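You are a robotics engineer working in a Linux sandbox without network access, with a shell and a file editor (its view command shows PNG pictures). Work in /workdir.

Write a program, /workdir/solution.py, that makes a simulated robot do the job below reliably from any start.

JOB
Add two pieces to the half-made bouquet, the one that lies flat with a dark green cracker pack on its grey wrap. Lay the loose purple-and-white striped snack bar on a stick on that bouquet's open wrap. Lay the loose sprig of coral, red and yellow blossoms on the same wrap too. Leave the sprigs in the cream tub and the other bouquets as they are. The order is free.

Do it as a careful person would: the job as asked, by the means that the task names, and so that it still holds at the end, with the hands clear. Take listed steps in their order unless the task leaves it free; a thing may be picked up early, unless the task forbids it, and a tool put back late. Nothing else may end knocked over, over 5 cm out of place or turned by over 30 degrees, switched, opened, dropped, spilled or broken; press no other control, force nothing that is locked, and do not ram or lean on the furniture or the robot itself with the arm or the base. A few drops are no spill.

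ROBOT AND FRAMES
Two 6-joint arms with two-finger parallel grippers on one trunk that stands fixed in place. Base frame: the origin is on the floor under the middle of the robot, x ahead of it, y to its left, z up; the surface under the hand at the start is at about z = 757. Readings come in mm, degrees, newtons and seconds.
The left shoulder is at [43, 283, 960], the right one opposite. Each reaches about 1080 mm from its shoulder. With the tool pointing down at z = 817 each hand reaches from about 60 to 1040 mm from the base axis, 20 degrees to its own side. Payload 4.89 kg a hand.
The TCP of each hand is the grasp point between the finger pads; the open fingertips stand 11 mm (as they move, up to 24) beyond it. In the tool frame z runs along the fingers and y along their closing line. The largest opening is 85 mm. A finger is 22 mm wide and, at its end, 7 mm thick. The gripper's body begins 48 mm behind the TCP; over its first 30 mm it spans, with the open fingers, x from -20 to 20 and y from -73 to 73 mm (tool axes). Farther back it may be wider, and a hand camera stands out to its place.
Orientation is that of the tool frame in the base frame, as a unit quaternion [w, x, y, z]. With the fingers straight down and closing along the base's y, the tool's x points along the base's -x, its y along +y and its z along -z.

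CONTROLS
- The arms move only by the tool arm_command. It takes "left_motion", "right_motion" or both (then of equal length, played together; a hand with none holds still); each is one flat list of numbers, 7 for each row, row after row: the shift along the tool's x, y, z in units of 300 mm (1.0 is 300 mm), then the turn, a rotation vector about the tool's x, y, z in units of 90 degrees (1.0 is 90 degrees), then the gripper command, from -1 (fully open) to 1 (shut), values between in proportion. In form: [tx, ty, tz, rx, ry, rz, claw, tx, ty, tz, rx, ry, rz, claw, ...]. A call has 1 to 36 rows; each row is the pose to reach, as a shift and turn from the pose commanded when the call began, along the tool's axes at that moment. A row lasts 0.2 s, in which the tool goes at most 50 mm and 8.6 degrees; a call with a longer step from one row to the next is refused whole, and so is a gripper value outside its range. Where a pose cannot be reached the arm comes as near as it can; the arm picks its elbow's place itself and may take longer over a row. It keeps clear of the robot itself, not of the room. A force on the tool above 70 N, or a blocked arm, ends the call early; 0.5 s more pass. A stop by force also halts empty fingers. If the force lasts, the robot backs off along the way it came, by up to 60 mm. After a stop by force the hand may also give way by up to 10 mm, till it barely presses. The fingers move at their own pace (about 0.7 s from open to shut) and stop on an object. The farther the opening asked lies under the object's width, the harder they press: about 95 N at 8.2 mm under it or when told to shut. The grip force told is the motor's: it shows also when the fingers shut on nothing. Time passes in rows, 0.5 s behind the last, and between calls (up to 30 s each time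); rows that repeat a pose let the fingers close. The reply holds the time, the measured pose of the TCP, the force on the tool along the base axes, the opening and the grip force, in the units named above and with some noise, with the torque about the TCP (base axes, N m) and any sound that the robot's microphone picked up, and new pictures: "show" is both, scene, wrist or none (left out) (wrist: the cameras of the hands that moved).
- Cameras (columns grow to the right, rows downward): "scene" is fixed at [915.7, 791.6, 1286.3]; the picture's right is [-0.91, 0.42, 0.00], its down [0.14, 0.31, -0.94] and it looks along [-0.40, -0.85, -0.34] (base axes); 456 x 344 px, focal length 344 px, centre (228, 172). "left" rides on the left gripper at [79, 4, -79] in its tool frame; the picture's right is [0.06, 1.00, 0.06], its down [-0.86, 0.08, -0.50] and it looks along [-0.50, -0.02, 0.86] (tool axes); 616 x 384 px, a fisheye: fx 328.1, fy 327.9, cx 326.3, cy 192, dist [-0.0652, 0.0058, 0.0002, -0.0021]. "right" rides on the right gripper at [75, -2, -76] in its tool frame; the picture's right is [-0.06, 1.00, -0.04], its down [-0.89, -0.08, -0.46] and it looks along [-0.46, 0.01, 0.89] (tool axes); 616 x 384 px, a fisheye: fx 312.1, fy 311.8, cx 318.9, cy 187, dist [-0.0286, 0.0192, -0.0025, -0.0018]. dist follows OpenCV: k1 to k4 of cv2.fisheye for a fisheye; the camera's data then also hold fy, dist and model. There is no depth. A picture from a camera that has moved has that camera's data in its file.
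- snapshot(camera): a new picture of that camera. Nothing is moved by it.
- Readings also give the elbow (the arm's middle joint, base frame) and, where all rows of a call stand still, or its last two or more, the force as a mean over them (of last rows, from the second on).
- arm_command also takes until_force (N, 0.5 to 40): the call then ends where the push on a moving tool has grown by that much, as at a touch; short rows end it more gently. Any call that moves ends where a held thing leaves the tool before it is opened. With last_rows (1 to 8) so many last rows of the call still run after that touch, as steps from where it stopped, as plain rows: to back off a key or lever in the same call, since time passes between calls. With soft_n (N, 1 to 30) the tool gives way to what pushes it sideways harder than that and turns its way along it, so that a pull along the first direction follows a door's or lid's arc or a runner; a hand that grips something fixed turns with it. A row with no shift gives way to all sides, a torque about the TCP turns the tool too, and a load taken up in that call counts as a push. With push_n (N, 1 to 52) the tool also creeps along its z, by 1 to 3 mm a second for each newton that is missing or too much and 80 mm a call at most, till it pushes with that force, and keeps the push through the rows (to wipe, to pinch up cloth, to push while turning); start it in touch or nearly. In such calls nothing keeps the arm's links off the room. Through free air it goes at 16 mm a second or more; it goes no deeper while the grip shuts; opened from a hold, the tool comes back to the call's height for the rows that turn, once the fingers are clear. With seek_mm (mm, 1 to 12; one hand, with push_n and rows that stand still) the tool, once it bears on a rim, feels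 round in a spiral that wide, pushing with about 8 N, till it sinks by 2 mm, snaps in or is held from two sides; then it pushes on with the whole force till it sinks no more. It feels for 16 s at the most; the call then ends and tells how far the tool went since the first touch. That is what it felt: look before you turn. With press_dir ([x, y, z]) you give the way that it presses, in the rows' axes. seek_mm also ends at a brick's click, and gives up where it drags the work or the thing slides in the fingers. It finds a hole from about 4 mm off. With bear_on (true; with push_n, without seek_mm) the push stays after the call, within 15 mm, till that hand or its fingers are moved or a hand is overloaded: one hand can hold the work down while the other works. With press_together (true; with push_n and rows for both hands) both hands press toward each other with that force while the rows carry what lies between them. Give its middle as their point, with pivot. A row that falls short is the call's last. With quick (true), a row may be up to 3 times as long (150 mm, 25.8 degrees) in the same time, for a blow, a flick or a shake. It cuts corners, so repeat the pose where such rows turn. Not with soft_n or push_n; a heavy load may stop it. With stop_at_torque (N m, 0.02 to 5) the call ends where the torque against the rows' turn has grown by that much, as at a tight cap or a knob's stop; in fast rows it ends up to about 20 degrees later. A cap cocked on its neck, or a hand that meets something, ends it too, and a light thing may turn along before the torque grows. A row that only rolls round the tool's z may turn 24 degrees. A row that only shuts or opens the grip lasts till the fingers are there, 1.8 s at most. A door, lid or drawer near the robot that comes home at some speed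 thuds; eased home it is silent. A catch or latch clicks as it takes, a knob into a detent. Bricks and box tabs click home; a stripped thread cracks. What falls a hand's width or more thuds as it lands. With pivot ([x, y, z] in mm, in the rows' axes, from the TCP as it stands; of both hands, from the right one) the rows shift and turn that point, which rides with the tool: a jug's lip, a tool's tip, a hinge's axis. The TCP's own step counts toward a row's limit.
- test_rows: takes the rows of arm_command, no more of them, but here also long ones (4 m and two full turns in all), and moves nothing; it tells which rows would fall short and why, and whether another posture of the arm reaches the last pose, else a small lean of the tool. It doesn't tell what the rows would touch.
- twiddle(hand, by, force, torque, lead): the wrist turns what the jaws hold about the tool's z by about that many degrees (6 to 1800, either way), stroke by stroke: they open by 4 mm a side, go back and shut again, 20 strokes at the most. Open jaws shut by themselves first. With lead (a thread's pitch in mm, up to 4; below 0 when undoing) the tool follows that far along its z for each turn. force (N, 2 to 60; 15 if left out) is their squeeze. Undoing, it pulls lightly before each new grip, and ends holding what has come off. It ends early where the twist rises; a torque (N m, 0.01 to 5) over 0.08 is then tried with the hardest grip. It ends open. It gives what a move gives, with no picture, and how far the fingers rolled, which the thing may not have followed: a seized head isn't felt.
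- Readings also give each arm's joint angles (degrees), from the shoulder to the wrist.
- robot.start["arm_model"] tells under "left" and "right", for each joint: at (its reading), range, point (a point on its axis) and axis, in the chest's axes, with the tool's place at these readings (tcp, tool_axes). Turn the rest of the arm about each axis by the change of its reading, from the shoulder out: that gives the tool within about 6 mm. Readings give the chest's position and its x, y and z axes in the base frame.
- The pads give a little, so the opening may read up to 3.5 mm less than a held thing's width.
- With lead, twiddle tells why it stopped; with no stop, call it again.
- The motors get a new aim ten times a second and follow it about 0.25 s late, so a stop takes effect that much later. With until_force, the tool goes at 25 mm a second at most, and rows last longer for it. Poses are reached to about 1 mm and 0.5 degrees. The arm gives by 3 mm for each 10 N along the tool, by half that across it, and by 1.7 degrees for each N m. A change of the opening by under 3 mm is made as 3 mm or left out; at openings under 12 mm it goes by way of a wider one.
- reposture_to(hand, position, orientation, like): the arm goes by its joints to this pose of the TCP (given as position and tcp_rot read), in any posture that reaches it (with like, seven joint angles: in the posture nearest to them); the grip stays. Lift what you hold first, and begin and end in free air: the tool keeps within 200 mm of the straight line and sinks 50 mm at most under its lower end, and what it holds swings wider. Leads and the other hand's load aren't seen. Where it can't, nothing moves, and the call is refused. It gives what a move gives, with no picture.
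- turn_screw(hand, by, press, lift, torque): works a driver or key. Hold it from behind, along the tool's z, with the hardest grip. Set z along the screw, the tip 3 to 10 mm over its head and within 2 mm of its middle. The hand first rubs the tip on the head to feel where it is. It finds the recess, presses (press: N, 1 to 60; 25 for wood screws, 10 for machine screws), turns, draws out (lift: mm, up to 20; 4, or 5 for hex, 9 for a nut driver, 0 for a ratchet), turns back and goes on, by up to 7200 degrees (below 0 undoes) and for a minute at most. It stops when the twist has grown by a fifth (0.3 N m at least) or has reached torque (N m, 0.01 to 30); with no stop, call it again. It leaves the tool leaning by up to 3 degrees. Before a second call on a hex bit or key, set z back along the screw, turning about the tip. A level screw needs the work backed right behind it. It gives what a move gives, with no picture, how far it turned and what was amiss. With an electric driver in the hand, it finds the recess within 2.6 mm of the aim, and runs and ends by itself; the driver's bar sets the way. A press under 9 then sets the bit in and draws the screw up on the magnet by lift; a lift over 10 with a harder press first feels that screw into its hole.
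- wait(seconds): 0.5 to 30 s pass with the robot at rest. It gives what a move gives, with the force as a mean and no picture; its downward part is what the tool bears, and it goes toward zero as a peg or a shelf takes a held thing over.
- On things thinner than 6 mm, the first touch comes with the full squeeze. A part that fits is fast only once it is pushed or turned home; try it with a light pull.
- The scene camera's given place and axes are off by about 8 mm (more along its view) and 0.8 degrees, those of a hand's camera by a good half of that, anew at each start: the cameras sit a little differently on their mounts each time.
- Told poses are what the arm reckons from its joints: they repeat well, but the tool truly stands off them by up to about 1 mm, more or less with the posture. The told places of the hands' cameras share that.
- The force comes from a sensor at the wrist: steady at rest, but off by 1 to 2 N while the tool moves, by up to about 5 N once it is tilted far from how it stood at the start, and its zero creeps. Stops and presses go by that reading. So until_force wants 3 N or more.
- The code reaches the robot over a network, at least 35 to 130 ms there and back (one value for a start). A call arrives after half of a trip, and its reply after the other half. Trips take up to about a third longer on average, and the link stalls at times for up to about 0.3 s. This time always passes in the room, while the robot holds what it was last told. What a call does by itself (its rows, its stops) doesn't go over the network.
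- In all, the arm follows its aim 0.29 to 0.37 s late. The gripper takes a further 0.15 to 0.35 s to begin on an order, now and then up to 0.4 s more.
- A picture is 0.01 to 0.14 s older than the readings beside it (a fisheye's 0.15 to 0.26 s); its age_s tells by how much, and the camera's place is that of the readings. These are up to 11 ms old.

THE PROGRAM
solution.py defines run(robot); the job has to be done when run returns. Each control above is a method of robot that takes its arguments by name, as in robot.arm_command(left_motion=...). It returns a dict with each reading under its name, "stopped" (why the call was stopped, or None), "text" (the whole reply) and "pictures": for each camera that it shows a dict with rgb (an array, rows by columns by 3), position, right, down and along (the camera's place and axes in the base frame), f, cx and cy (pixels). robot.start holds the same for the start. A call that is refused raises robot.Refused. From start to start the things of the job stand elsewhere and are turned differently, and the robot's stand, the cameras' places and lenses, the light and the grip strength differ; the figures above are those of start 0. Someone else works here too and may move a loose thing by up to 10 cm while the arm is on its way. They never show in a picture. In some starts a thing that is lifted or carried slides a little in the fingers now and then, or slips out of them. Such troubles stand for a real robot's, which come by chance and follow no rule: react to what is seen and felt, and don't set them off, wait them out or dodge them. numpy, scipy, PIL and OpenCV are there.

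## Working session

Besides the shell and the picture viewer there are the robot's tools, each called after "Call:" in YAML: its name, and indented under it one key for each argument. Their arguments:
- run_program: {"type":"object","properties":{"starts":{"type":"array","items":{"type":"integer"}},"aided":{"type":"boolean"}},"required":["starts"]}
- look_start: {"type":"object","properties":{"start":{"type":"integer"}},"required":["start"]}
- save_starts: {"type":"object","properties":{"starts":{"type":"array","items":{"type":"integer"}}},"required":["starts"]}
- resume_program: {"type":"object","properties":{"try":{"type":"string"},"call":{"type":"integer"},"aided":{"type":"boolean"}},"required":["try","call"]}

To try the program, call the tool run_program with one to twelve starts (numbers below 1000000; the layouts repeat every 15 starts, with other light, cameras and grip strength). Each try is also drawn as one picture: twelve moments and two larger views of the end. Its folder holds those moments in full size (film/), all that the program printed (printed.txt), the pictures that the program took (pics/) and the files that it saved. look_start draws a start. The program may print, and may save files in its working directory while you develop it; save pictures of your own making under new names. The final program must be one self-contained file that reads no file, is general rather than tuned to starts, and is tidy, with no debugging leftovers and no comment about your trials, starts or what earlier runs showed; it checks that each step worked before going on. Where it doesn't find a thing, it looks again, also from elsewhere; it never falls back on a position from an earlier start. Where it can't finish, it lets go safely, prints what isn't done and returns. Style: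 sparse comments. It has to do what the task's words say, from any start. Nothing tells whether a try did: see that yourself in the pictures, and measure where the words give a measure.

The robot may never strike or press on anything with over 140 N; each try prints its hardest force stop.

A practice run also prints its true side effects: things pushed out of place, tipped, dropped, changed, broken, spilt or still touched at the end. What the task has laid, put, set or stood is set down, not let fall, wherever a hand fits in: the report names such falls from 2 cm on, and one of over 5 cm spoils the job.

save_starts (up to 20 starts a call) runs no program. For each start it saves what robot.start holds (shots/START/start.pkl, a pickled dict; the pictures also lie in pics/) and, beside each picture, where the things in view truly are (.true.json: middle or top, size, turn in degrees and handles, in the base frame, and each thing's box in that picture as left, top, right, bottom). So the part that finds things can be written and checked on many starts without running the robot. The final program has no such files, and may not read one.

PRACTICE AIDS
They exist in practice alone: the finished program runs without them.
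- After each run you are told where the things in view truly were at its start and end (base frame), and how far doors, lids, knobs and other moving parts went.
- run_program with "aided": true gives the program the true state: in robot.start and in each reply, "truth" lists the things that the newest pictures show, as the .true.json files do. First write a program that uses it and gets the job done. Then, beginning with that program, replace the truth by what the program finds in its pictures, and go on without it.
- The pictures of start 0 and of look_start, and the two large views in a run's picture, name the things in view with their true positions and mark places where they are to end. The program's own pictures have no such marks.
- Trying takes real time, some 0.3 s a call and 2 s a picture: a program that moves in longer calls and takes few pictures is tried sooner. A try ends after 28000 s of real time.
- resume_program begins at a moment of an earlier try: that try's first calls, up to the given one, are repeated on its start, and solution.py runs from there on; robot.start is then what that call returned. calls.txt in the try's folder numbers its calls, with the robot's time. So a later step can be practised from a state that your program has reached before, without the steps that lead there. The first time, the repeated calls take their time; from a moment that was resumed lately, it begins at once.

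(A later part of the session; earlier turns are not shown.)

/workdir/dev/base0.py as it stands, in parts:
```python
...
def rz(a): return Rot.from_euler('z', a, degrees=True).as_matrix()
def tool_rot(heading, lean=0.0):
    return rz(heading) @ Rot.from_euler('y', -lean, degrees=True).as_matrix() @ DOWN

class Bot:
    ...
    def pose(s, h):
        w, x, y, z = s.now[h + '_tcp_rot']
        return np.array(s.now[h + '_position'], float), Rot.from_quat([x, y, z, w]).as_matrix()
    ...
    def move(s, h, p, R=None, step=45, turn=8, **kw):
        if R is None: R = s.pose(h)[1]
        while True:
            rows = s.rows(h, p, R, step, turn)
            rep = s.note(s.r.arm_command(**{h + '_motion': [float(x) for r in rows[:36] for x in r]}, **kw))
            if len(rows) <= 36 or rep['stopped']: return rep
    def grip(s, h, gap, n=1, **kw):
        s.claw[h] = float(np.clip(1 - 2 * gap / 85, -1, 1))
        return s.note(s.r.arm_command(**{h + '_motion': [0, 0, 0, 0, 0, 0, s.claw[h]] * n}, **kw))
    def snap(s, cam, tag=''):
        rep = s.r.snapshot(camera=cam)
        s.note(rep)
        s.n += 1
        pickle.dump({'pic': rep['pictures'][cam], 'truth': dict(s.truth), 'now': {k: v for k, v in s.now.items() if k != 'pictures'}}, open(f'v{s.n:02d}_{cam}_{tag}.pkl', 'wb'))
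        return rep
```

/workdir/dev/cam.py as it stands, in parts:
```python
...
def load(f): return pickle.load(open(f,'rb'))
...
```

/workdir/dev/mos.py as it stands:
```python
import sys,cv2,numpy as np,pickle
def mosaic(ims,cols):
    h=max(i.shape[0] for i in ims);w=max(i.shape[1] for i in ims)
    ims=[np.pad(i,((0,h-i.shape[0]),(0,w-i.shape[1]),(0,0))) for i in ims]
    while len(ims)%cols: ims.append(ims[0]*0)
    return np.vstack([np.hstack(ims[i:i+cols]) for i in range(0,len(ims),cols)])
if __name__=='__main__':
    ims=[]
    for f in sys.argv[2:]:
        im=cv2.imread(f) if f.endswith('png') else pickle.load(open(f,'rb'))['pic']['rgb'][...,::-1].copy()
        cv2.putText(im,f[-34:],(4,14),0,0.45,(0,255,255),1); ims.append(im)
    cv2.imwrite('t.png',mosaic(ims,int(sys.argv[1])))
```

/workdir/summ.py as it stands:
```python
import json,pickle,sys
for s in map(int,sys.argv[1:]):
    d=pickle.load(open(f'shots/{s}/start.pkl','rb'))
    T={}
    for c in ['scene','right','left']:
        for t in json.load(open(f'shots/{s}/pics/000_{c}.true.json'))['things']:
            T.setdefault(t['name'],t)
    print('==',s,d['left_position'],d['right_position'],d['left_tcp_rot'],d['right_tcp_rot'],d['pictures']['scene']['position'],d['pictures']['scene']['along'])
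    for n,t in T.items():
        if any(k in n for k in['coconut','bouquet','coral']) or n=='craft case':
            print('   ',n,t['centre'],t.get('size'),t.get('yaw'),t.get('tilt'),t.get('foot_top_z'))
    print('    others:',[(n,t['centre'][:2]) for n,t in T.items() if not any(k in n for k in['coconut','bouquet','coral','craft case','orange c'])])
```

View /workdir/t.png

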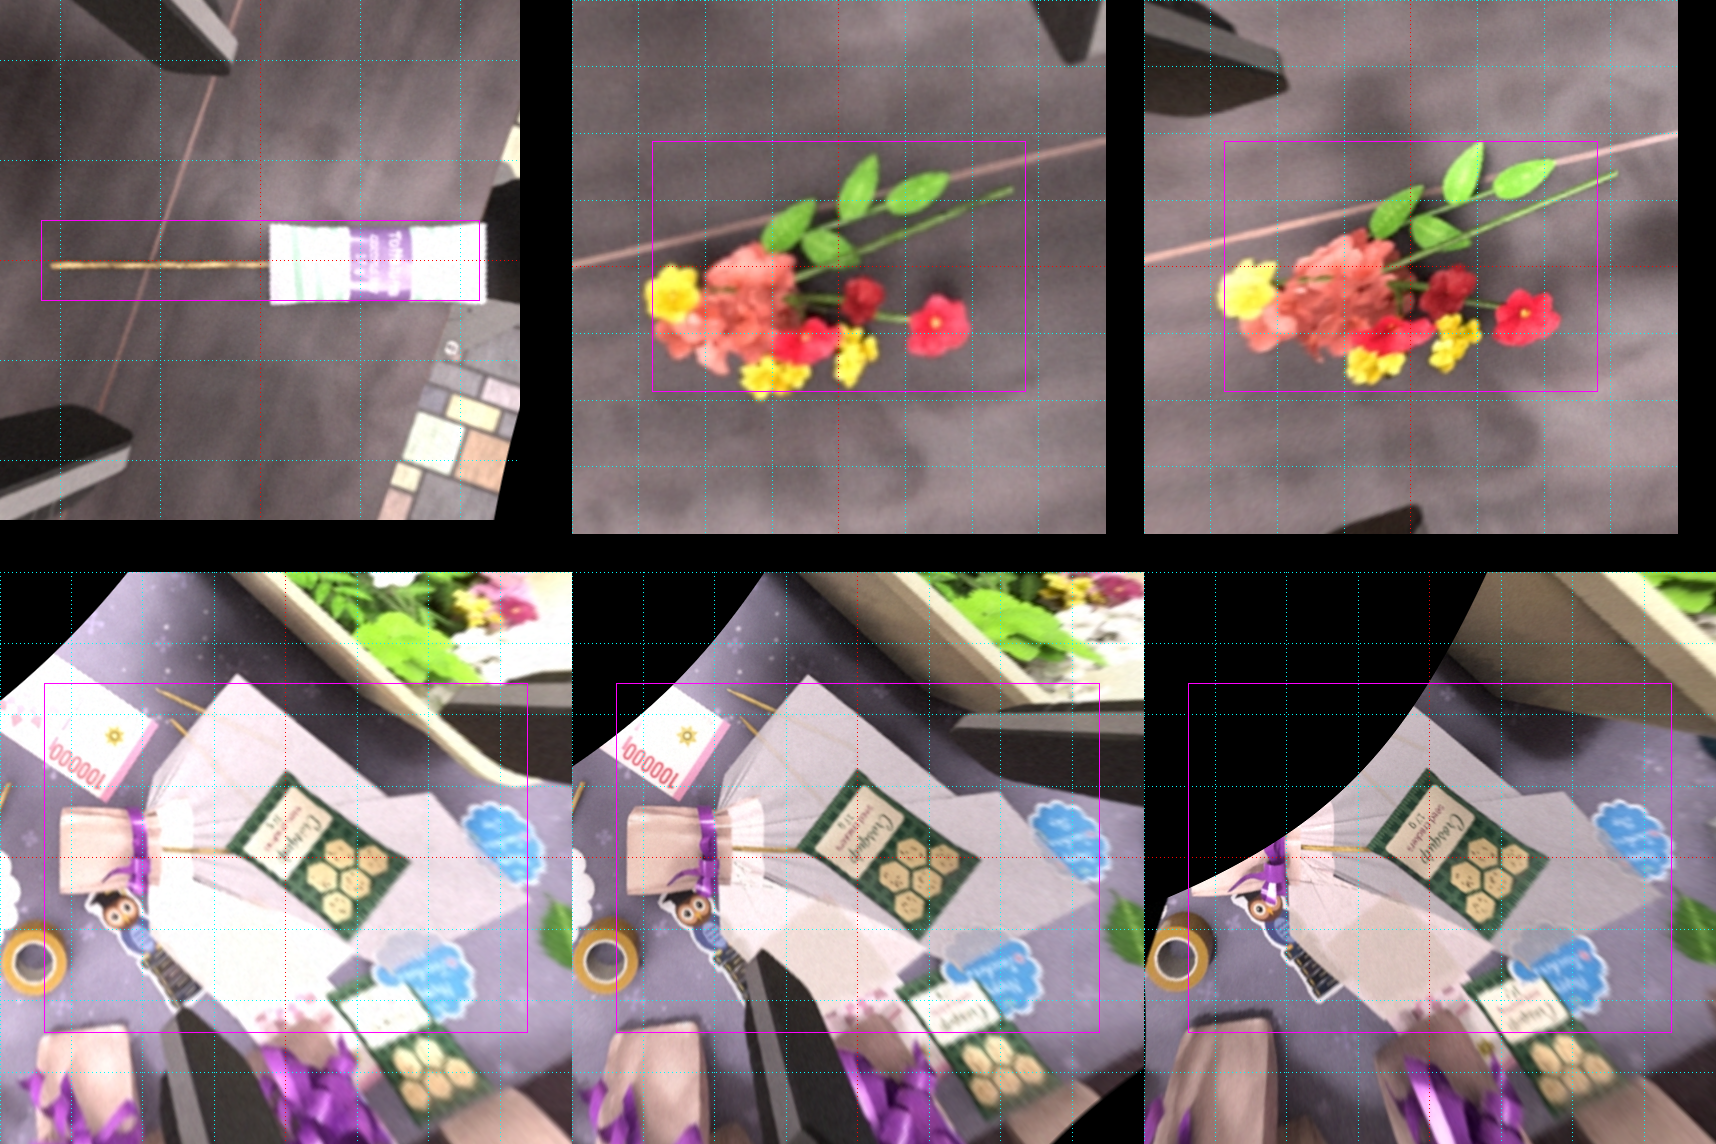

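```bash
cd /workdir; cat > dev/ex2.py <<'E'
def run(robot):
    b = Bot(robot)
    bar = b.truth['coconut bar on a stick']; bq = b.truth['half-made bouquet']
    z0 = bar['foot_top_z'][0]; c = np.array(bq['centre']); S = bq['size'][2] / 338
    A = bq['yaw'] + 90 - 43
    b.move('left', [400, 550, 1100], tool_rot(0, 0))
    R = tool_rot(A + 90, 0)
    b.move('right', [450, -50, z0 + 150], R); b.grip('right', 0)
    b.move('right', [450, -50, z0 + 35], R)
    rep = b.move('right', [450, -50, z0 + 10], R, step=2, until_force=3); print(rep['text'])
    zt = rep['right_position'][2]; print('table', zt - z0)
    b.move('right', [450, -50, z0 + 200], R)
    b.move('right', [c[0], c[1], z0 + 200], R); b.snap('right', 'bq')
    print(b.truth['cream flower tub'])
    for bb in range(50, -110, -20):
        out = []
        for a in range(-120, 100, 20):
            if (bb < -50 and a > 60): continue
            p = c + rz(A) @ [a * S, bb * S, 0]
            hi = 60 if (a + bb < -70) else 35
            cur = b.pose('right')[0]
            b.move('right', [cur[0], cur[1], zt + 60], R)
            b.move('right', [p[0], p[1], zt + 60], R)
            if hi < 60: b.move('right', [p[0], p[1], zt + hi], R)
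            rep = b.move('right', [p[0], p[1], zt - 4], R, step=2, until_force=3)
            out.append('%5.1f' % (rep['right_position'][2] - zt))
        print('%4d' % bb, ' '.join(out))
    cur = b.pose('right')[0]
    b.move('right', [cur[0], cur[1], zt + 160], R); b.snap('right', 'bq')
E
cat dev/base0.py dev/ex2.py > solution.py
```

```text
(no output)
```

Call:
run_program:
  starts: [14]
  aided: true

```text
start 14: the program ran to its end; ended at 623 s after 326 calls; force stops 0; side effects: bouquet coconut tipped; bouquet money left was pushed out of place; bouquet coconut was pushed out of place; picture: runs/004_start14/film.png
truly, at the start (base frame, mm): coconut bar on a stick middle [302.0, 240.0, 679.0], turned -96.0 degrees; half-made bouquet middle [847.0, -138.0, 692.0], turned -33.0 degrees; coral blossom sprig middle [316.0, -260.0, 684.0], turned -33.0 degrees; sealed wafer carton middle [794.0, 348.0, 737.0], turned -118.0 degrees; torn carton flap middle [678.0, 246.0, 673.0], turned -79.0 degrees; piece of cardboard middle [730.0, 173.0, 673.0], turned -95.0 degrees; orange carrying handle middle [432.0, -387.0, 734.0], turned to -0.0 degrees (shut 0.0, open 95.0); craft case lid middle [423.0, -385.0, 724.0], turned to -0.0 degrees (shut 0.0, open 112.0); white blossom sprig middle [707.0, 25.0, 707.0], turned 47.0 degrees; card trimming middle [547.0, -343.0, 675.0], turned -6.0 degrees; card trimming middle [547.0, -344.0, 675.0], turned -79.0 degrees; card trimming middle [540.0, -308.0, 674.0], turned -10.0 degrees; grey film offcut middle [547.0, -349.0, 672.0], its own corners [[531.0, -326.0, 672.0], [535.0, -375.0, 672.0], [562.0, -373.0, 673.0], [558.0, -323.0, 672.0]], 100% lying open; card trimming middle [550.0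, -282.0, 674.0], turned -56.0 degrees; card trimming middle [526.0, -326.0, 674.0], turned -28.0 degrees; card trimming middle [537.0, -294.0, 674.0], turned -26.0 degrees
truly, at the end (base frame, mm): coconut bar on a stick middle [302.0, 240.0, 679.0], turned -96.0 degrees; half-made bouquet middle [859.0, -153.0, 692.0], turned -37.0 degrees; coral blossom sprig middle [316.0, -260.0, 684.0], turned -33.0 degrees; jasmine wafer bouquet middle [949.0, -296.0, 806.0], turned -116.0 degrees; cream wafer bouquet middle [1015.0, -323.0, 814.0], turned -103.0 degrees; half-hidden play banknote middle [941.0, -193.0, 672.0], its own corners [[866.0, -173.0, 672.0], [875.0, -233.0, 672.0], [1015.0, -212.0, 672.0], [1006.0, -152.0, 672.0]], 100% lying open; fanned money bouquet middle [1098.0, -150.0, 867.0], turned -109.0 degrees; spare owl topper middle [854.0, -246.0, 672.0], turned 2.0 degrees; cracker pack middle [996.0, -139.0, 675.0], turned 9.0 degrees; blue greeting topper middle [969.0, -109.0, 675.0], turned 29.0 degrees; coconut bar bouquet middle [957.0, -3.0, 718.0], turned -162.0 degrees; clear tape roll middle [830.0, -293.0, 677.0], turned -95.0 degrees; short skewer middle [781.0, -152.0, 673.0], turned -171.0 degrees; tall cracker bouquet middle [961.0, -454.0, 810.0], turned -115.0 degrees; short skewer middle [758.0, -123.0, 673.0], turned -149.0 degrees; small blue topper middle [926.0, -15.0, 672.0], turned 10.0 degrees
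truly, parts that move: orange carrying handle turns from 0 (shut) to 95 (open) degrees: -0 at the start, -0 to -0 on the way, -0 at the end; craft case lid turns from 0 (shut) to 112 (open) degrees: -0 at the start, -0 to -0 on the way, -0 at the end
clock: 11.6
left_position: [399.6, 549.2, 1099.6]
left_tcp_rot: [0.0, 0.0, 1.0, 0.0]
left_wrist_force: [0.7, 0.5, 0.1]
left_moment: [-0.06, 0.08, 0.0]
left_finger_gap: 85.1
left_finger_force: 0.0
left_joint angles: [-42.5, -21.3, 0.0, 113.4, 92.2, 90.0, -42.5]
left_elbow: [-49.2, 311.0, 1356.1]
right_position: [450.2, -49.7, 695.8]
right_tcp_rot: [-0.001, 0.787, -0.616, 0.0]
right_wrist_force: [-0.2, 0.3, 0.9]
right_moment: [-0.01, 0.01, -0.01]
right_finger_gap: 0.0
right_finger_force: 45.3
right_joint angles: [29.1, 37.8, 0.0, 118.1, 156.0, 90.1, -74.8]
right_elbow: [284.0, -287.0, 1296.0]
right joints allow a turn about the tool's z of: [250.0, -100.0]
chest position: [-0.1, -0.0, 960.0]
chest axes: [[1.0, 0.0, 0.0], [0.0, 1.0, 0.0], [0.0, 0.0, 1.0]]
stopped in row 8 (right hand): the force on the tool changed by as much as was asked; the commanded pose now lies on the row's line, as far along as the tool got
table 23.799999999999955
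{'name': 'cream flower tub', 'centre': [711.0, -4.0, 714.0], 'size': [163.0, 221.0, 84.0], 'yaw': -76.0, 'tilt': 0, 'foot_top_z': [672.0, 756.0]}
  50   0.2   3.8   4.8   4.1  10.8  10.7  11.5  11.5  11.3  10.6   3.7
  30   2.7   4.8   5.6   4.3  12.5  13.4  13.4  13.4  12.7  11.5   4.1
  10   2.6   4.7   6.1   4.5  14.2  16.5  14.6  14.9  13.3  11.6   9.8
 -10   1.1   6.2   5.9   7.3  10.3  18.5  17.6  15.3  13.7  12.1   9.8
 -30   0.8   6.7  12.2   7.9  12.5  18.6  18.2  15.6  13.7  11.8   9.7
 -50   1.0  27.4  27.2  14.9  14.5  16.2  14.9  12.1  11.0  14.8  28.8
 -70  28.1  33.3  38.7  27.2  11.9  11.9   9.6   7.4   7.9   7.8
 -90  28.4  35.4  38.8  32.2  12.4  10.9   4.2  17.3   4.6  21.8
```

View /workdir/runs/004_start14/film.png

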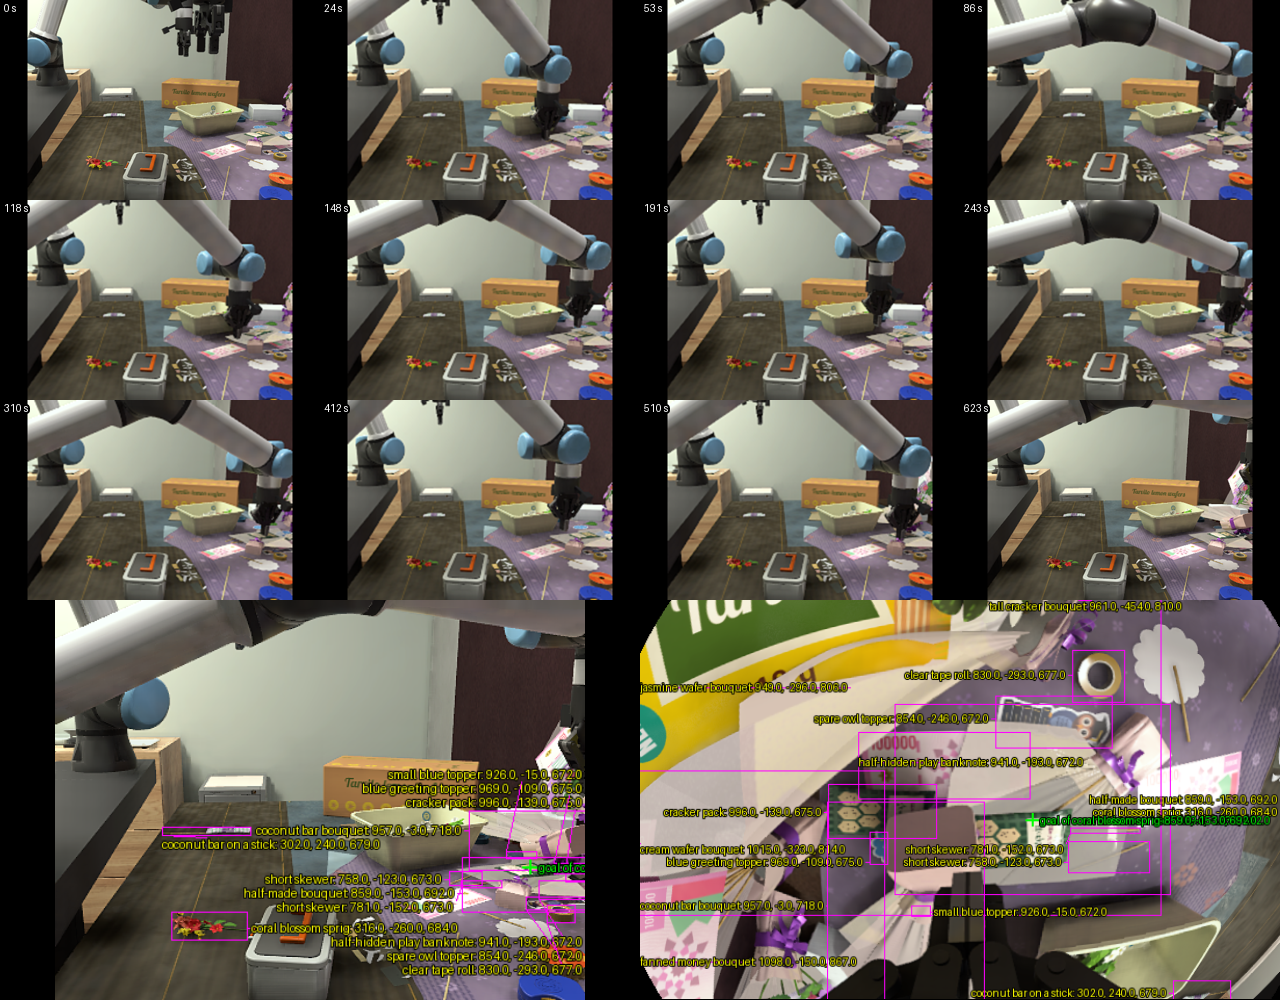

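Call:
save_starts:
  starts: [15,24,39,54,17,32,1009,500001]

```text
shots/15: start.pkl, pics/000_scene.true.json, pics/000_right.true.json, pics/000_left.true.json
shots/24: start.pkl, pics/000_scene.true.json, pics/000_right.true.json, pics/000_left.true.json
shots/39: start.pkl, pics/000_scene.true.json, pics/000_right.true.json, pics/000_left.true.json
shots/54: start.pkl, pics/000_scene.true.json, pics/000_right.true.json, pics/000_left.true.json
shots/17: start.pkl, pics/000_scene.true.json, pics/000_right.true.json, pics/000_left.true.json
shots/32: start.pkl, pics/000_scene.true.json, pics/000_right.true.json, pics/000_left.true.json
shots/1009: start.pkl, pics/000_scene.true.json, pics/000_right.true.json, pics/000_left.true.json
shots/500001: start.pkl, pics/000_scene.true.json, pics/000_right.true.json, pics/000_left.true.json
```

```bash
cd /workdir; python3 summ.py 0 15 9 24 39 54 2 17 32 4 1009 6 500001 | grep -v others | cut -c1-130
cat > dev/kin.py <<'E'
import numpy as np, pickle
from scipy.spatial.transform import Rotation as Rot
from base0 import *
st=pickle.load(open('/workdir/shots/0/start.pkl','rb'))
def rod(a,t):
    K=np.array([[0,-a[2],a[1]],[a[2],0,-a[0]],[-a[1],a[0],0]]);return np.eye(3)+np.sin(t)*K+(1-np.cos(t))*K@K
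J=[0,1,3,4,5,6]
def fk(h,q):
    m=st['arm_model'][h];R=np.eye(3);t=np.array([0,0,960.]);P=[];A=[]
    for k,j in enumerate(J):
        a=np.array(m['axis'][j]);a/=np.linalg.norm(a);p=np.array(m['point'][j])
        P.append(R@p+t);A.append(R@a)
        r=rod(a,np.radians(q[k]-m['at'][j]));t=t+R@(p-r@p);R=R@r
    return R@m['tcp']+t,R@np.array(m['tool_axes']).T,np.array(P),np.array(A)
def ik(h,p,R,q):
    q=np.array(q,float)
    for i in range(200):
        x,Q,P,A=fk(h,q)
        e=np.r_[(p-x)/300,Rot.from_matrix(R@Q.T).as_rotvec()]
        if np.linalg.norm(e)<1e-3: return q
        Jm=np.vstack([np.cross(A,x-P).T/300,A.T])
        d=Jm.T@np.linalg.solve(Jm@Jm.T+1e-3*np.eye(6),e)
        q+=np.degrees(d)*min(1,.3/np.abs(d).max()); q[2]=max(q[2],10)
    return None
if __name__=='__main__':
  for dh in (0,10,25,43):
    for lean in (0,20,30,35,40,45,50,55):
        lo,hi=800,1150;q=[10,60,50,130,90,150]
        for _ in range(9):
            r=(lo+hi)/2;p=np.array([60,-420,805.])+rz(25)@[r,0,0]
            s=ik('right',p,tool_rot(25+dh,lean)@rz(180),q)
            if s is None: hi=r
            else: lo=r;q=s
        print(dh,lean,round(lo),np.round(q),'wrist1 z',round(fk('right',q)[2][3][2]-770))
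E
cd dev; python3 kin.py
```

```text
== 0 [664.3, 211.3, 1047.9] [576.1, -452.0, 1089.6] [0.0, 0.0, 1.0, 0.0] [0.0, 0.001, 1.0, 0.0] [ 915.7  791.6 1286.3] [-0.3998 -0
    coconut bar on a stick [325.0, 112.0, 765.0] [40.0, 219.0, 16.0] 105.0 0 [757.0, 773.0]
    half-made bouquet [976.0, -145.0, 780.0] [244.0, 46.0, 338.0] -32.0 92 [756.0, 805.0]
    coral blossom sprig [330.0, -275.0, 771.0] [112.0, 75.0, 29.0] -107.0 13 [744.0, 798.0]
    craft case [531.0, -386.0, 784.0] [166.0, 106.0, 54.0] -94.0 0 [757.0, 811.0]
== 15 [549.1, 112.1, 1069.3] [688.5, -382.4, 1033.2] [0.0, 0.001, 1.0, 0.0] [0.0, 0.0, 1.0, 0.0] [1097.7  681.  1325. ] [-0.5403 -
    coconut bar on a stick [325.0, 112.0, 765.0] [40.0, 219.0, 16.0] 105.0 0 [757.0, 773.0]
    half-made bouquet [976.0, -145.0, 780.0] [244.0, 46.0, 338.0] -32.0 92 [756.0, 805.0]
    coral blossom sprig [329.0, -275.0, 771.0] [112.0, 75.0, 29.0] -107.0 13 [744.0, 798.0]
== 9 [654.5, 380.8, 1015.0] [579.5, -269.4, 1025.9] [0.0, 0.0, 1.0, 0.0] [0.0, 0.001, 1.0, -0.001] [ 942.6 -890.3 1102. ] [-0.3164
    coconut bar on a stick [515.0, 134.0, 778.0] [40.0, 222.0, 16.0] -158.0 0 [770.0, 785.0]
    half-made bouquet [1050.0, 67.0, 793.0] [248.0, 47.0, 344.0] -22.0 92 [768.0, 818.0]
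    coral blossom sprig [400.0, -62.0, 784.0] [114.0, 76.0, 30.0] 159.0 13 [757.0, 812.0]
    craft case [598.0, -210.0, 796.0] [164.0, 105.0, 53.0] -106.0 0 [770.0, 823.0]
== 24 [577.3, 350.9, 1037.5] [580.5, -168.3, 1076.1] [0.001, 0.0, 1.0, 0.0] [0.0, 0.0, 1.0, 0.0] [  47.1 -677.7 1182.7] [ 0.5098  
    coconut bar on a stick [515.0, 134.0, 778.0] [40.0, 222.0, 16.0] -158.0 0 [770.0, 785.0]
    half-made bouquet [1050.0, 67.0, 793.0] [248.0, 47.0, 344.0] -22.0 92 [768.0, 818.0]
    coral blossom sprig [399.0, -61.0, 784.0] [114.0, 76.0, 30.0] 159.0 13 [757.0, 812.0]
    craft case [598.0, -210.0, 796.0] [164.0, 105.0, 53.0] -106.0 0 [770.0, 823.0]
== 39 [587.5, 224.3, 1080.1] [516.5, -216.8, 1059.4] [0.0, 0.0, 1.0, 0.0] [0.0, 0.0, 1.0, 0.001] [ 124.1 -777.4 1147.2] [ 0.4155  
    coconut bar on a stick [515.0, 134.0, 778.0] [40.0, 222.0, 16.0] -158.0 0 [770.0, 785.0]
    half-made bouquet [1050.0, 67.0, 793.0] [248.0, 47.0, 344.0] -22.0 92 [768.0, 818.0]
    coral blossom sprig [400.0, -62.0, 784.0] [114.0, 76.0, 30.0] 158.0 13 [757.0, 811.0]
    craft case [598.0, -210.0, 796.0] [164.0, 105.0, 53.0] -106.0 0 [770.0, 823.0]
== 54 [644.0, 365.4, 997.1] [599.4, -279.6, 1047.9] [0.0, 0.0, 1.0, 0.0] [0.001, 0.0, 1.0, 0.0] [1276.  -682.9 1250. ] [-0.5799  0
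    coconut bar on a stick [515.0, 134.0, 778.0] [40.0, 222.0, 16.0] -158.0 0 [770.0, 785.0]
    half-made bouquet [1050.0, 67.0, 793.0] [248.0, 47.0, 344.0] -22.0 92 [768.0, 818.0]
    coral blossom sprig [400.0, -62.0, 784.0] [114.0, 76.0, 30.0] 159.0 13 [757.0, 812.0]
    craft case [598.0, -210.0, 796.0] [164.0, 105.0, 53.0] -106.0 0 [770.0, 823.0]
== 2 [526.1, 194.2, 1014.0] [621.2, -249.2, 1040.4] [0.0, 0.0, 1.0, 0.0] [0.0, 0.001, 1.0, 0.001] [ 1371.5 -1426.1  1607.8] [-0.45
    coconut bar on a stick [468.0, 219.0, 779.0] [40.0, 223.0, 16.0] -162.0 0 [771.0, 787.0]
    half-made bouquet [1024.0, -15.0, 795.0] [249.0, 47.0, 344.0] -30.0 92 [770.0, 820.0]
    coral blossom sprig [343.0, -107.0, 786.0] [115.0, 76.0, 30.0] -73.0 13 [758.0, 813.0]
    craft case [543.0, -264.0, 798.0] [163.0, 104.0, 53.0] -57.0 0 [771.0, 824.0]
== 17 [632.7, 222.9, 1094.0] [603.9, -222.6, 1054.8] [0.0, 0.0, 1.0, 0.0] [0.0, 0.0, 1.0, 0.0] [1071.3 -783.1 1343.8] [-0.4578  0.
    coconut bar on a stick [468.0, 219.0, 779.0] [40.0, 223.0, 16.0] -162.0 0 [771.0, 787.0]
    half-made bouquet [1024.0, -15.0, 795.0] [249.0, 47.0, 344.0] -30.0 92 [770.0, 820.0]
    coral blossom sprig [343.0, -108.0, 786.0] [115.0, 76.0, 30.0] -73.0 13 [758.0, 813.0]
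    craft case [543.0, -264.0, 798.0] [163.0, 104.0, 53.0] -57.0 0 [771.0, 824.0]
== 32 [643.0, 266.2, 1001.7] [646.5, -315.3, 1097.2] [0.0, 0.0, 1.0, 0.0] [0.0, 0.0, 1.0, 0.0] [ 910.4 -923.5 1187.4] [-0.3216  0.
    coconut bar on a stick [468.0, 220.0, 779.0] [40.0, 223.0, 16.0] -162.0 0 [771.0, 787.0]
    half-made bouquet [1024.0, -15.0, 795.0] [249.0, 47.0, 344.0] -30.0 92 [770.0, 820.0]
    coral blossom sprig [343.0, -107.0, 786.0] [115.0, 76.0, 30.0] -73.0 13 [758.0, 813.0]
    craft case [544.0, -263.0, 798.0] [163.0, 104.0, 53.0] -57.0 0 [771.0, 824.0]
== 4 [713.7, 321.2, 913.4] [691.8, -257.6, 913.1] [0.0, -0.001, 1.0, 0.0] [0.0, 0.0, 1.0, 0.0] [ 208.6 -814.6 1174.7] [ 0.3113  0.
    coconut bar on a stick [357.0, 245.0, 684.0] [35.0, 196.0, 14.0] 92.0 0 [677.0, 691.0]
    half-made bouquet [890.0, 10.0, 697.0] [219.0, 41.0, 303.0] -26.0 92 [675.0, 719.0]
    coral blossom sprig [436.0, 32.0, 690.0] [101.0, 67.0, 26.0] -109.0 13 [665.0, 714.0]
== 1009 [714.0, 357.9, 932.8] [545.8, -128.7, 966.8] [0.0, 0.0, 1.0, 0.0] [0.0, 0.001, 1.0, 0.0] [ 866.7 -762.7 1165.3] [-0.3215  
    coconut bar on a stick [357.0, 245.0, 684.0] [35.0, 196.0, 14.0] 92.0 0 [677.0, 691.0]
    half-made bouquet [890.0, 10.0, 697.0] [219.0, 41.0, 303.0] -26.0 92 [675.0, 719.0]
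    coral blossom sprig [437.0, 32.0, 690.0] [101.0, 67.0, 26.0] -109.0 13 [665.0, 714.0]
== 6 [655.5, 274.2, 995.5] [523.7, -200.8, 1049.0] [0.0, 0.0, 1.0, 0.0] [0.0, 0.0, 1.0, 0.0] [1105.5  829.5 1338.2] [-0.4831 -0.77
    coconut bar on a stick [441.0, 191.0, 774.0] [40.0, 223.0, 16.0] 43.0 0 [766.0, 782.0]
    half-made bouquet [1007.0, -56.0, 789.0] [250.0, 47.0, 345.0] -31.0 92 [764.0, 814.0]
    coral blossom sprig [508.0, 2.0, 780.0] [115.0, 76.0, 30.0] -180.0 13 [752.0, 808.0]
    craft case [527.0, -309.0, 792.0] [164.0, 104.0, 53.0] -100.0 0 [766.0, 819.0]
== 500001 [511.7, 228.2, 1099.0] [701.3, -338.3, 1028.7] [0.0, 0.0, 1.0, -0.001] [0.0, 0.0, 1.0, 0.0] [  17.   633.8 1339.4] [ 0.5
    coconut bar on a stick [441.0, 191.0, 774.0] [40.0, 223.0, 16.0] 43.0 0 [766.0, 782.0]
    half-made bouquet [1007.0, -56.0, 789.0] [250.0, 47.0, 345.0] -31.0 92 [764.0, 814.0]
    coral blossom sprig [508.0, 2.0, 780.0] [115.0, 76.0, 30.0] 180.0 13 [752.0, 808.0]
0 0 919 [ 17.  79.  11.  89.  90. 172.] wrist1 z 277
0 20 1000 [ 17.  82.  10. 112.  87. 172.] wrist1 z 229
0 30 1032 [ 17.  85.  10. 125.  86. 173.] wrist1 z 195
0 35 1045 [ 16.  86.  10. 131.  85. 173.] wrist1 z 176
0 40 1056 [ 16.  87.  10. 138.  85. 173.] wrist1 z 157
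0 45 1065 [ 16.  89.  10. 144.  84. 174.] wrist1 z 136
0 50 1071 [ 16.  91.  10. 150.  83. 174.] wrist1 z 114
0 55 1074 [ 16.  92.  11. 157.  83. 175.] wrist1 z 92
10 0 919 [ 17.  79.  11.  89.  90. 162.] wrist1 z 277
10 20 998 [ 16.  82.  11. 112.  84. 162.] wrist1 z 230
10 30 1030 [ 15.  84.  11. 124.  80. 163.] wrist1 z 197
10 35 1043 [ 15.  86.  11. 130.  79. 163.] wrist1 z 178
10 40 1054 [ 15.  87.  11. 136.  77. 164.] wrist1 z 159
10 45 1063 [ 14.  89.  10. 142.  76. 165.] wrist1 z 138
10 50 1069 [ 14.  90.  11. 149.  74. 166.] wrist1 z 116
10 55 1073 [ 14.  92.  11. 155.  73. 168.] wrist1 z 94
25 0 919 [ 17.  79.  11.  89.  90. 147.] wrist1 z 277
25 20 993 [ 14.  82.  10. 109.  79. 146.] wrist1 z 234
25 30 1023 [ 13.  84.  10. 119.  73. 147.] wrist1 z 203
25 35 1035 [ 13.  86.  10. 125.  70. 148.] wrist1 z 184
25 40 1045 [ 12.  87.  10. 131.  67. 149.] wrist1 z 165
25 45 1053 [ 12.  88.  11. 137.  64. 151.] wrist1 z 144
25 50 1059 [ 11.  90.  10. 143.  61. 153.] wrist1 z 122
25 55 1062 [ 11.  92.  10. 150.  59. 155.] wrist1 z 100
43 0 919 [ 17.  79.  11.  89.  90. 129.] wrist1 z 277
43 20 978 [ 13.  81.  11. 104.  74. 127.] wrist1 z 242
43 30 1004 [ 11.  83.  10. 111.  65. 127.] wrist1 z 214
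43 35 1014 [ 11.  85.  10. 115.  61. 128.] wrist1 z 198
43 40 1023 [ 10.  86.  10. 120.  57. 129.] wrist1 z 180
43 45 1030 [  9.  87.  10. 125.  53. 131.] wrist1 z 160
43 50 1034 [  9.  89.  10. 130.  49. 133.] wrist1 z 139
43 55 1037 [  8.  90.  11. 136.  45. 135.] wrist1 z 116
```

```bash
cd /workdir; cat > dev/ex3.py <<'E'
def outer(h, l): return tool_rot(h, l) @ rz(180)
def run(robot):
    b = Bot(robot)
    bar = b.truth['coconut bar on a stick']; sp = b.truth['coral blossom sprig']; bq = b.truth['half-made bouquet']
    z0 = bar['foot_top_z'][0]; S = bq['size'][2] / 338
    b.move('left', [400, 550, 1100], tool_rot(0, 0))
    b.move('right', [500, -100, 1000], tool_rot(-90, 0))
    for name, g, hd in (('coral blossom sprig', np.array(sp['centre']) + rz(sp['yaw']) @ [-26 * S, -13 * S, 0], sp['yaw'] + 0), ('coconut bar on a stick', np.array(bar['centre']) + rz(bar['yaw'] + 90) @ [50 * S, 0, 0], bar['yaw'] - 90)):
        lean = 35 if 'bar' in name else 30
        R = outer(hd, lean)
        p = g - rz(hd) @ [7, 0, 0]; p[2] = z0 + 27.5
        b.claw['right'] = 1 - 2 * 70 / 85
        rep = b.move('right', p + [0, 0, 100], R); print(rep['right_joint angles'], rep['stopped'])
        b.snap('right', 'above')
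        rep = b.move('right', p + [0, 0, 20], R)
        rep = b.move('right', p, R); print(rep['right_position'], p)
        gap = 56
        while gap > 0:
            rep = b.grip('right', gap)
            print(gap, rep['right_finger_gap'], rep['right_finger_force'], rep['right_wrist_force'], rep['clock'])
            if rep['right_finger_force'] > 8: break
            gap -= 3.1
        b.snap('right', 'grip'); print(b.truth[name])
        rep = b.move('right', p + [0, 0, 40], R, step=15); print(rep['right_finger_gap'], rep['right_finger_force'], rep['stopped'])
        b.snap('right', 'lift'); print(b.truth[name])
        rep = b.grip('right', 0); print('shut', rep['right_finger_gap'], rep['right_finger_force'], rep['text'].split('\n')[18:])
        b.snap('right', 'shut'); print(b.truth[name])
        rep = b.move('right', p + [0, 0, -4], R, step=3, until_force=3); print(rep['right_position'], rep['right_wrist_force'], rep['stopped'])
        b.grip('right', 60)
        rep = b.move('right', p + [0, 0, 120], R)
        b.snap('right', 'after'); print(b.truth[name])
E
cat dev/base0.py dev/ex3.py > solution.py
```

```text
(no output)
```

Call:
run_program:
  starts: [9]
  aided: true

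```text
start 9: the program ran to its end; ended at 87 s after 59 calls; force stops 0; side effects: none; picture: runs/006_start9/film.png
truly, at the start (base frame, mm): coconut bar on a stick middle [515.0, 134.0, 778.0], turned -158.0 degrees; half-made bouquet middle [1050.0, 67.0, 793.0], turned -22.0 degrees; coral blossom sprig middle [400.0, -62.0, 784.0], turned 159.0 degrees; orange carrying handle middle [610.0, -214.0, 842.0], turned to -0.0 degrees (shut 0.0, open 95.0); craft case lid middle [600.0, -211.0, 830.0], turned to -0.0 degrees (shut 0.0, open 112.0); orange clasp middle [545.0, -195.0, 814.0], turned to -0.0 degrees (shut 0.0, open 80.0); craft case middle [598.0, -210.0, 796.0], turned -106.0 degrees; torn carton flap middle [772.0, 472.0, 771.0], turned -87.0 degrees; cream film offcut middle [724.0, -251.0, 770.0], its own corners [[715.0, -235.0, 770.0], [723.0, -269.0, 770.0], [732.0, -267.0, 770.0], [724.0, -233.0, 770.0]], 100% lying open; pink film offcut middle [719.0, -211.0, 770.0], its own corners [[711.0, -204.0, 770.0], [716.0, -221.0, 770.0], [727.0, -219.0, 770.0], [723.0, -201.0, 770.0]], 100% lying open; card trimming middle [737.0, -264.0, 772.0], turned 85.0 degrees; beige film offcut middle [712.0, -178.0, 770.0], its own corners [[701.0, -165.0, 770.0], [709.0, -195.0, 770.0], [722.0, -192.0, 770.0], [715.0, -161.0, 770.0]], 100% lying open; card trimming middle [739.0, -239.0, 772.0], turned -9.0 degrees; card trimming middle [734.0, -214.0, 772.0], turned -16.0 degrees; piece of cardboard middle [850.0, 388.0, 771.0], turned -84.0 degrees; card trimming middle [750.0, -263.0, 772.0], turned 63.0 degrees
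truly, at the end (base frame, mm): coconut bar on a stick middle [552.0, 193.0, 777.0], turned -142.0 degrees; half-made bouquet middle [1050.0, 67.0, 793.0], turned -22.0 degrees; coral blossom sprig middle [379.0, -56.0, 784.0], turned 166.0 degrees; craft case lid middle [600.0, -211.0, 830.0], turned to -0.0 degrees (shut 0.0, open 112.0); orange carrying handle middle [610.0, -214.0, 842.0], turned to -0.0 degrees (shut 0.0, open 95.0); craft case middle [598.0, -210.0, 796.0], turned -106.0 degrees; card trimming middle [721.0, -151.0, 772.0], turned 73.0 degrees; card trimming middle [739.0, -136.0, 772.0], turned 37.0 degrees; beige film offcut middle [712.0, -178.0, 770.0], its own corners [[701.0, -165.0, 770.0], [709.0, -195.0, 770.0], [722.0, -192.0, 770.0], [715.0, -161.0, 770.0]], 100% lying open; card trimming middle [751.0, -160.0, 772.0], turned -45.0 degrees; lobed leaf sprig middle [879.0, 134.0, 827.0], turned 9.0 degrees; card trimming middle [739.0, -176.0, 772.0], turned -14.0 degrees; green film offcut middle [754.0, -167.0, 770.0], its own corners [[733.0, -150.0, 771.0], [748.0, -193.0, 770.0], [775.0, -185.0, 771.0], [760.0, -140.0, 770.0]], 100% lying open; cream flower tub middle [868.0, 186.0, 818.0], turned -65.0 degrees; white blossom sprig middle [857.0, 218.0, 810.0], turned 59.0 degrees; card trimming middle [745.0, -191.0, 773.0], turned 1.0 degrees
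truly, parts that move: orange carrying handle turns from 0 (shut) to 95 (open) degrees: -0 at the start, -0 to -0 on the way, -0 at the end; craft case lid turns from 0 (shut) to 112 (open) degrees: -0 at the start, -0 to -0 on the way, -0 at the end; orange clasp turns from 0 (shut) to 80 (open) degrees: -0 at the start, -0 to -0 on the way, -0 at the end
w': 165.0, 'tilt': 111, 'foot_top_z': [821.0, 896.0]}
[435.8, -61.4, 796.2] [0.3, -0.6, 0.8] stopped in row 15 (right hand): the force on the tool changed by as much as was asked; the commanded pose now lies on the row's line, as far along as the tool got
{'name': 'coral blossom sprig', 'centre': [379.0, -56.0, 784.0], 'size': [114.0, 76.0, 30.0], 'yaw': 166.0, 'tilt': 13, 'foot_top_z': [757.0, 811.0]}
[23.3, 30.6, 0.0, 95.4, 126.5, 55.3, 91.3] None
[537.3, 79.9, 797.6] [536.68506688  80.32757604 797.5       ]
56 56.4 0.1 [-0.5, 0.0, -0.2] 52.5
52.9 53.2 0.0 [-0.7, 0.0, 0.0] 54.0
49.8 50.5 0.0 [-0.9, -0.1, -0.1] 55.4
46.699999999999996 46.4 0.1 [-0.7, -0.3, 0.0] 56.9
43.599999999999994 43.2 0.1 [-0.8, -0.1, 0.0] 58.3
40.49999999999999 40.5 0.1 [-0.8, -0.1, 0.0] 59.8
37.39999999999999 37.3 0.0 [-0.6, -0.1, 0.1] 61.2
34.29999999999999 34.3 0.0 [-0.7, -0.2, -0.1] 62.6
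31.19999999999999 31.3 0.0 [-0.7, -0.1, -0.6] 64.1
28.099999999999987 28.4 0.0 [-0.7, -0.2, -0.2] 65.5
24.999999999999986 25.1 0.0 [-0.9, -0.5, -0.3] 67.0
21.899999999999984 22.4 0.0 [-0.6, 0.1, -0.1] 68.4
18.799999999999983 19.2 0.1 [-0.8, 0.3, -0.2] 69.8
15.699999999999983 15.1 0.0 [-0.7, 0.1, -0.2] 71.3
12.599999999999984 12.4 0.0 [-0.3, -0.1, -0.2] 72.7
9.499999999999984 8.9 0.1 [-0.6, -0.1, -0.1] 74.2
6.399999999999984 5.1 0.1 [-0.5, -0.1, -0.1] 75.7
3.2999999999999843 11.6 0.0 [-0.7, 0.3, -0.4] 77.1
0.1999999999999842 0.0 51.3 [-0.6, -0.2, -0.4] 78.0
{'name': 'coconut bar on a stick', 'centre': [552.0, 193.0, 777.0], 'size': [40.0, 222.0, 16.0], 'yaw': -142.0, 'tilt': 21, 'foot_top_z': [763.0, 792.0]}
0.0 51.5 None
{'name': 'coconut bar on a stick', 'centre': [552.0, 193.0, 777.0], 'size': [40.0, 222.0, 16.0], 'yaw': -142.0, 'tilt': 21, 'foot_top_z': [763.0, 792.0]}
shut 0.0 51.4 ['right_elbow: [286.1, -314.9, 1305.0]', "right joints allow a turn about the tool's z of: [80.0, -260.0]", 'chest position: [-0.1, 0.1, 960.1]', 'chest axes: [[1.0, 0.0, 0.0], [0.0, 1.0, 0.0], [0.0, 0.0, 1.0]]']
{'name': 'coconut bar on a stick', 'centre': [552.0, 193.0, 777.0], 'size': [40.0, 222.0, 16.0], 'yaw': -142.0, 'tilt': 21, 'foot_top_z': [763.0, 792.0]}
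[536.5, 80.0, 795.9] [-0.6, -0.4, 0.1] stopped in row 15 (right hand): the force on the tool changed by as much as was asked; the commanded pose now lies on the row's line, as far along as the tool got
{'name': 'coconut bar on a stick', 'centre': [552.0, 193.0, 777.0], 'size': [40.0, 222.0, 16.0], 'yaw': -142.0, 'tilt': 21, 'foot_top_z': [763.0, 792.0]}
```

```bash
cd /workdir; head -24 runs/006_start9/printed.txt | cut -c1-220; python3 dev/mos.py 3 $(ls runs/006_start9/v*.pkl | head -6)
```

```text
[19.3, 19.9, 0.0, 102.9, 98.9, 70.9, 36.2] None
[436.4, -62.1, 798.2] [435.98052099 -61.63955575 797.5       ]
56 56.4 0.1 [-0.3, -0.2, 0.1] 11.2
52.9 53.2 0.1 [-0.3, -0.2, 0.1] 12.6
49.8 50.5 0.1 [-0.2, 0.5, 0.1] 14.0
46.699999999999996 45.1 0.2 [-0.2, -0.1, 0.1] 19.7
43.599999999999994 42.4 0.3 [0.1, 0.3, -0.3] 25.4
40.49999999999999 39.7 1.3 [0.4, -0.2, 0.3] 26.6
37.39999999999999 36.5 0.0 [-0.4, 0.2, -0.2] 27.8
34.29999999999999 33.5 0.3 [-0.2, 0.1, 0.3] 28.9
31.19999999999999 30.8 0.1 [-0.5, 0.0, 0.2] 34.5
28.099999999999987 26.7 0.4 [0.0, -0.1, 0.1] 35.6
24.999999999999986 23.5 0.8 [-0.2, 0.4, -0.2] 36.8
21.899999999999984 23.5 13.3 [-0.2, 0.4, -0.1] 38.1
{'name': 'coral blossom sprig', 'centre': [395.0, -48.0, 818.0], 'size': [114.0, 76.0, 30.0], 'yaw': 164.0, 'tilt': 113, 'foot_top_z': [782.0, 855.0]}
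23.5 13.1 None
{'name': 'coral blossom sprig', 'centre': [395.0, -47.0, 858.0], 'size': [114.0, 76.0, 30.0], 'yaw': 164.0, 'tilt': 113, 'foot_top_z': [821.0, 895.0]}
shut 24.8 62.4 ['right_elbow: [227.1, -353.0, 1344.9]', "right joints allow a turn about the tool's z of: [130.0, -210.0]", 'chest position: [-0.1, 0.1, 960.1]', 'chest axes: [[1.0, 0.0, 0.0], [0.0, 1.0, 0.0], [0.0, 0.0,
{'name': 'coral blossom sprig', 'centre': [395.0, -48.0, 859.0], 'size': [114.0, 76.0, 30.0], 'yaw': 165.0, 'tilt': 111, 'foot_top_z': [821.0, 896.0]}
[435.8, -61.4, 796.2] [0.3, -0.6, 0.8] stopped in row 15 (right hand): the force on the tool changed by as much as was asked; the commanded pose now lies on the row's line, as far along as the tool got
{'name': 'coral blossom sprig', 'centre': [379.0, -56.0, 784.0], 'size': [114.0, 76.0, 30.0], 'yaw': 166.0, 'tilt': 13, 'foot_top_z': [757.0, 811.0]}
[23.3, 30.6, 0.0, 95.4, 126.5, 55.3, 91.3] None
[537.3, 79.9, 797.6] [536.68506688  80.32757604 797.5       ]
56 56.4 0.1 [-0.5, 0.0, -0.2] 52.5
```

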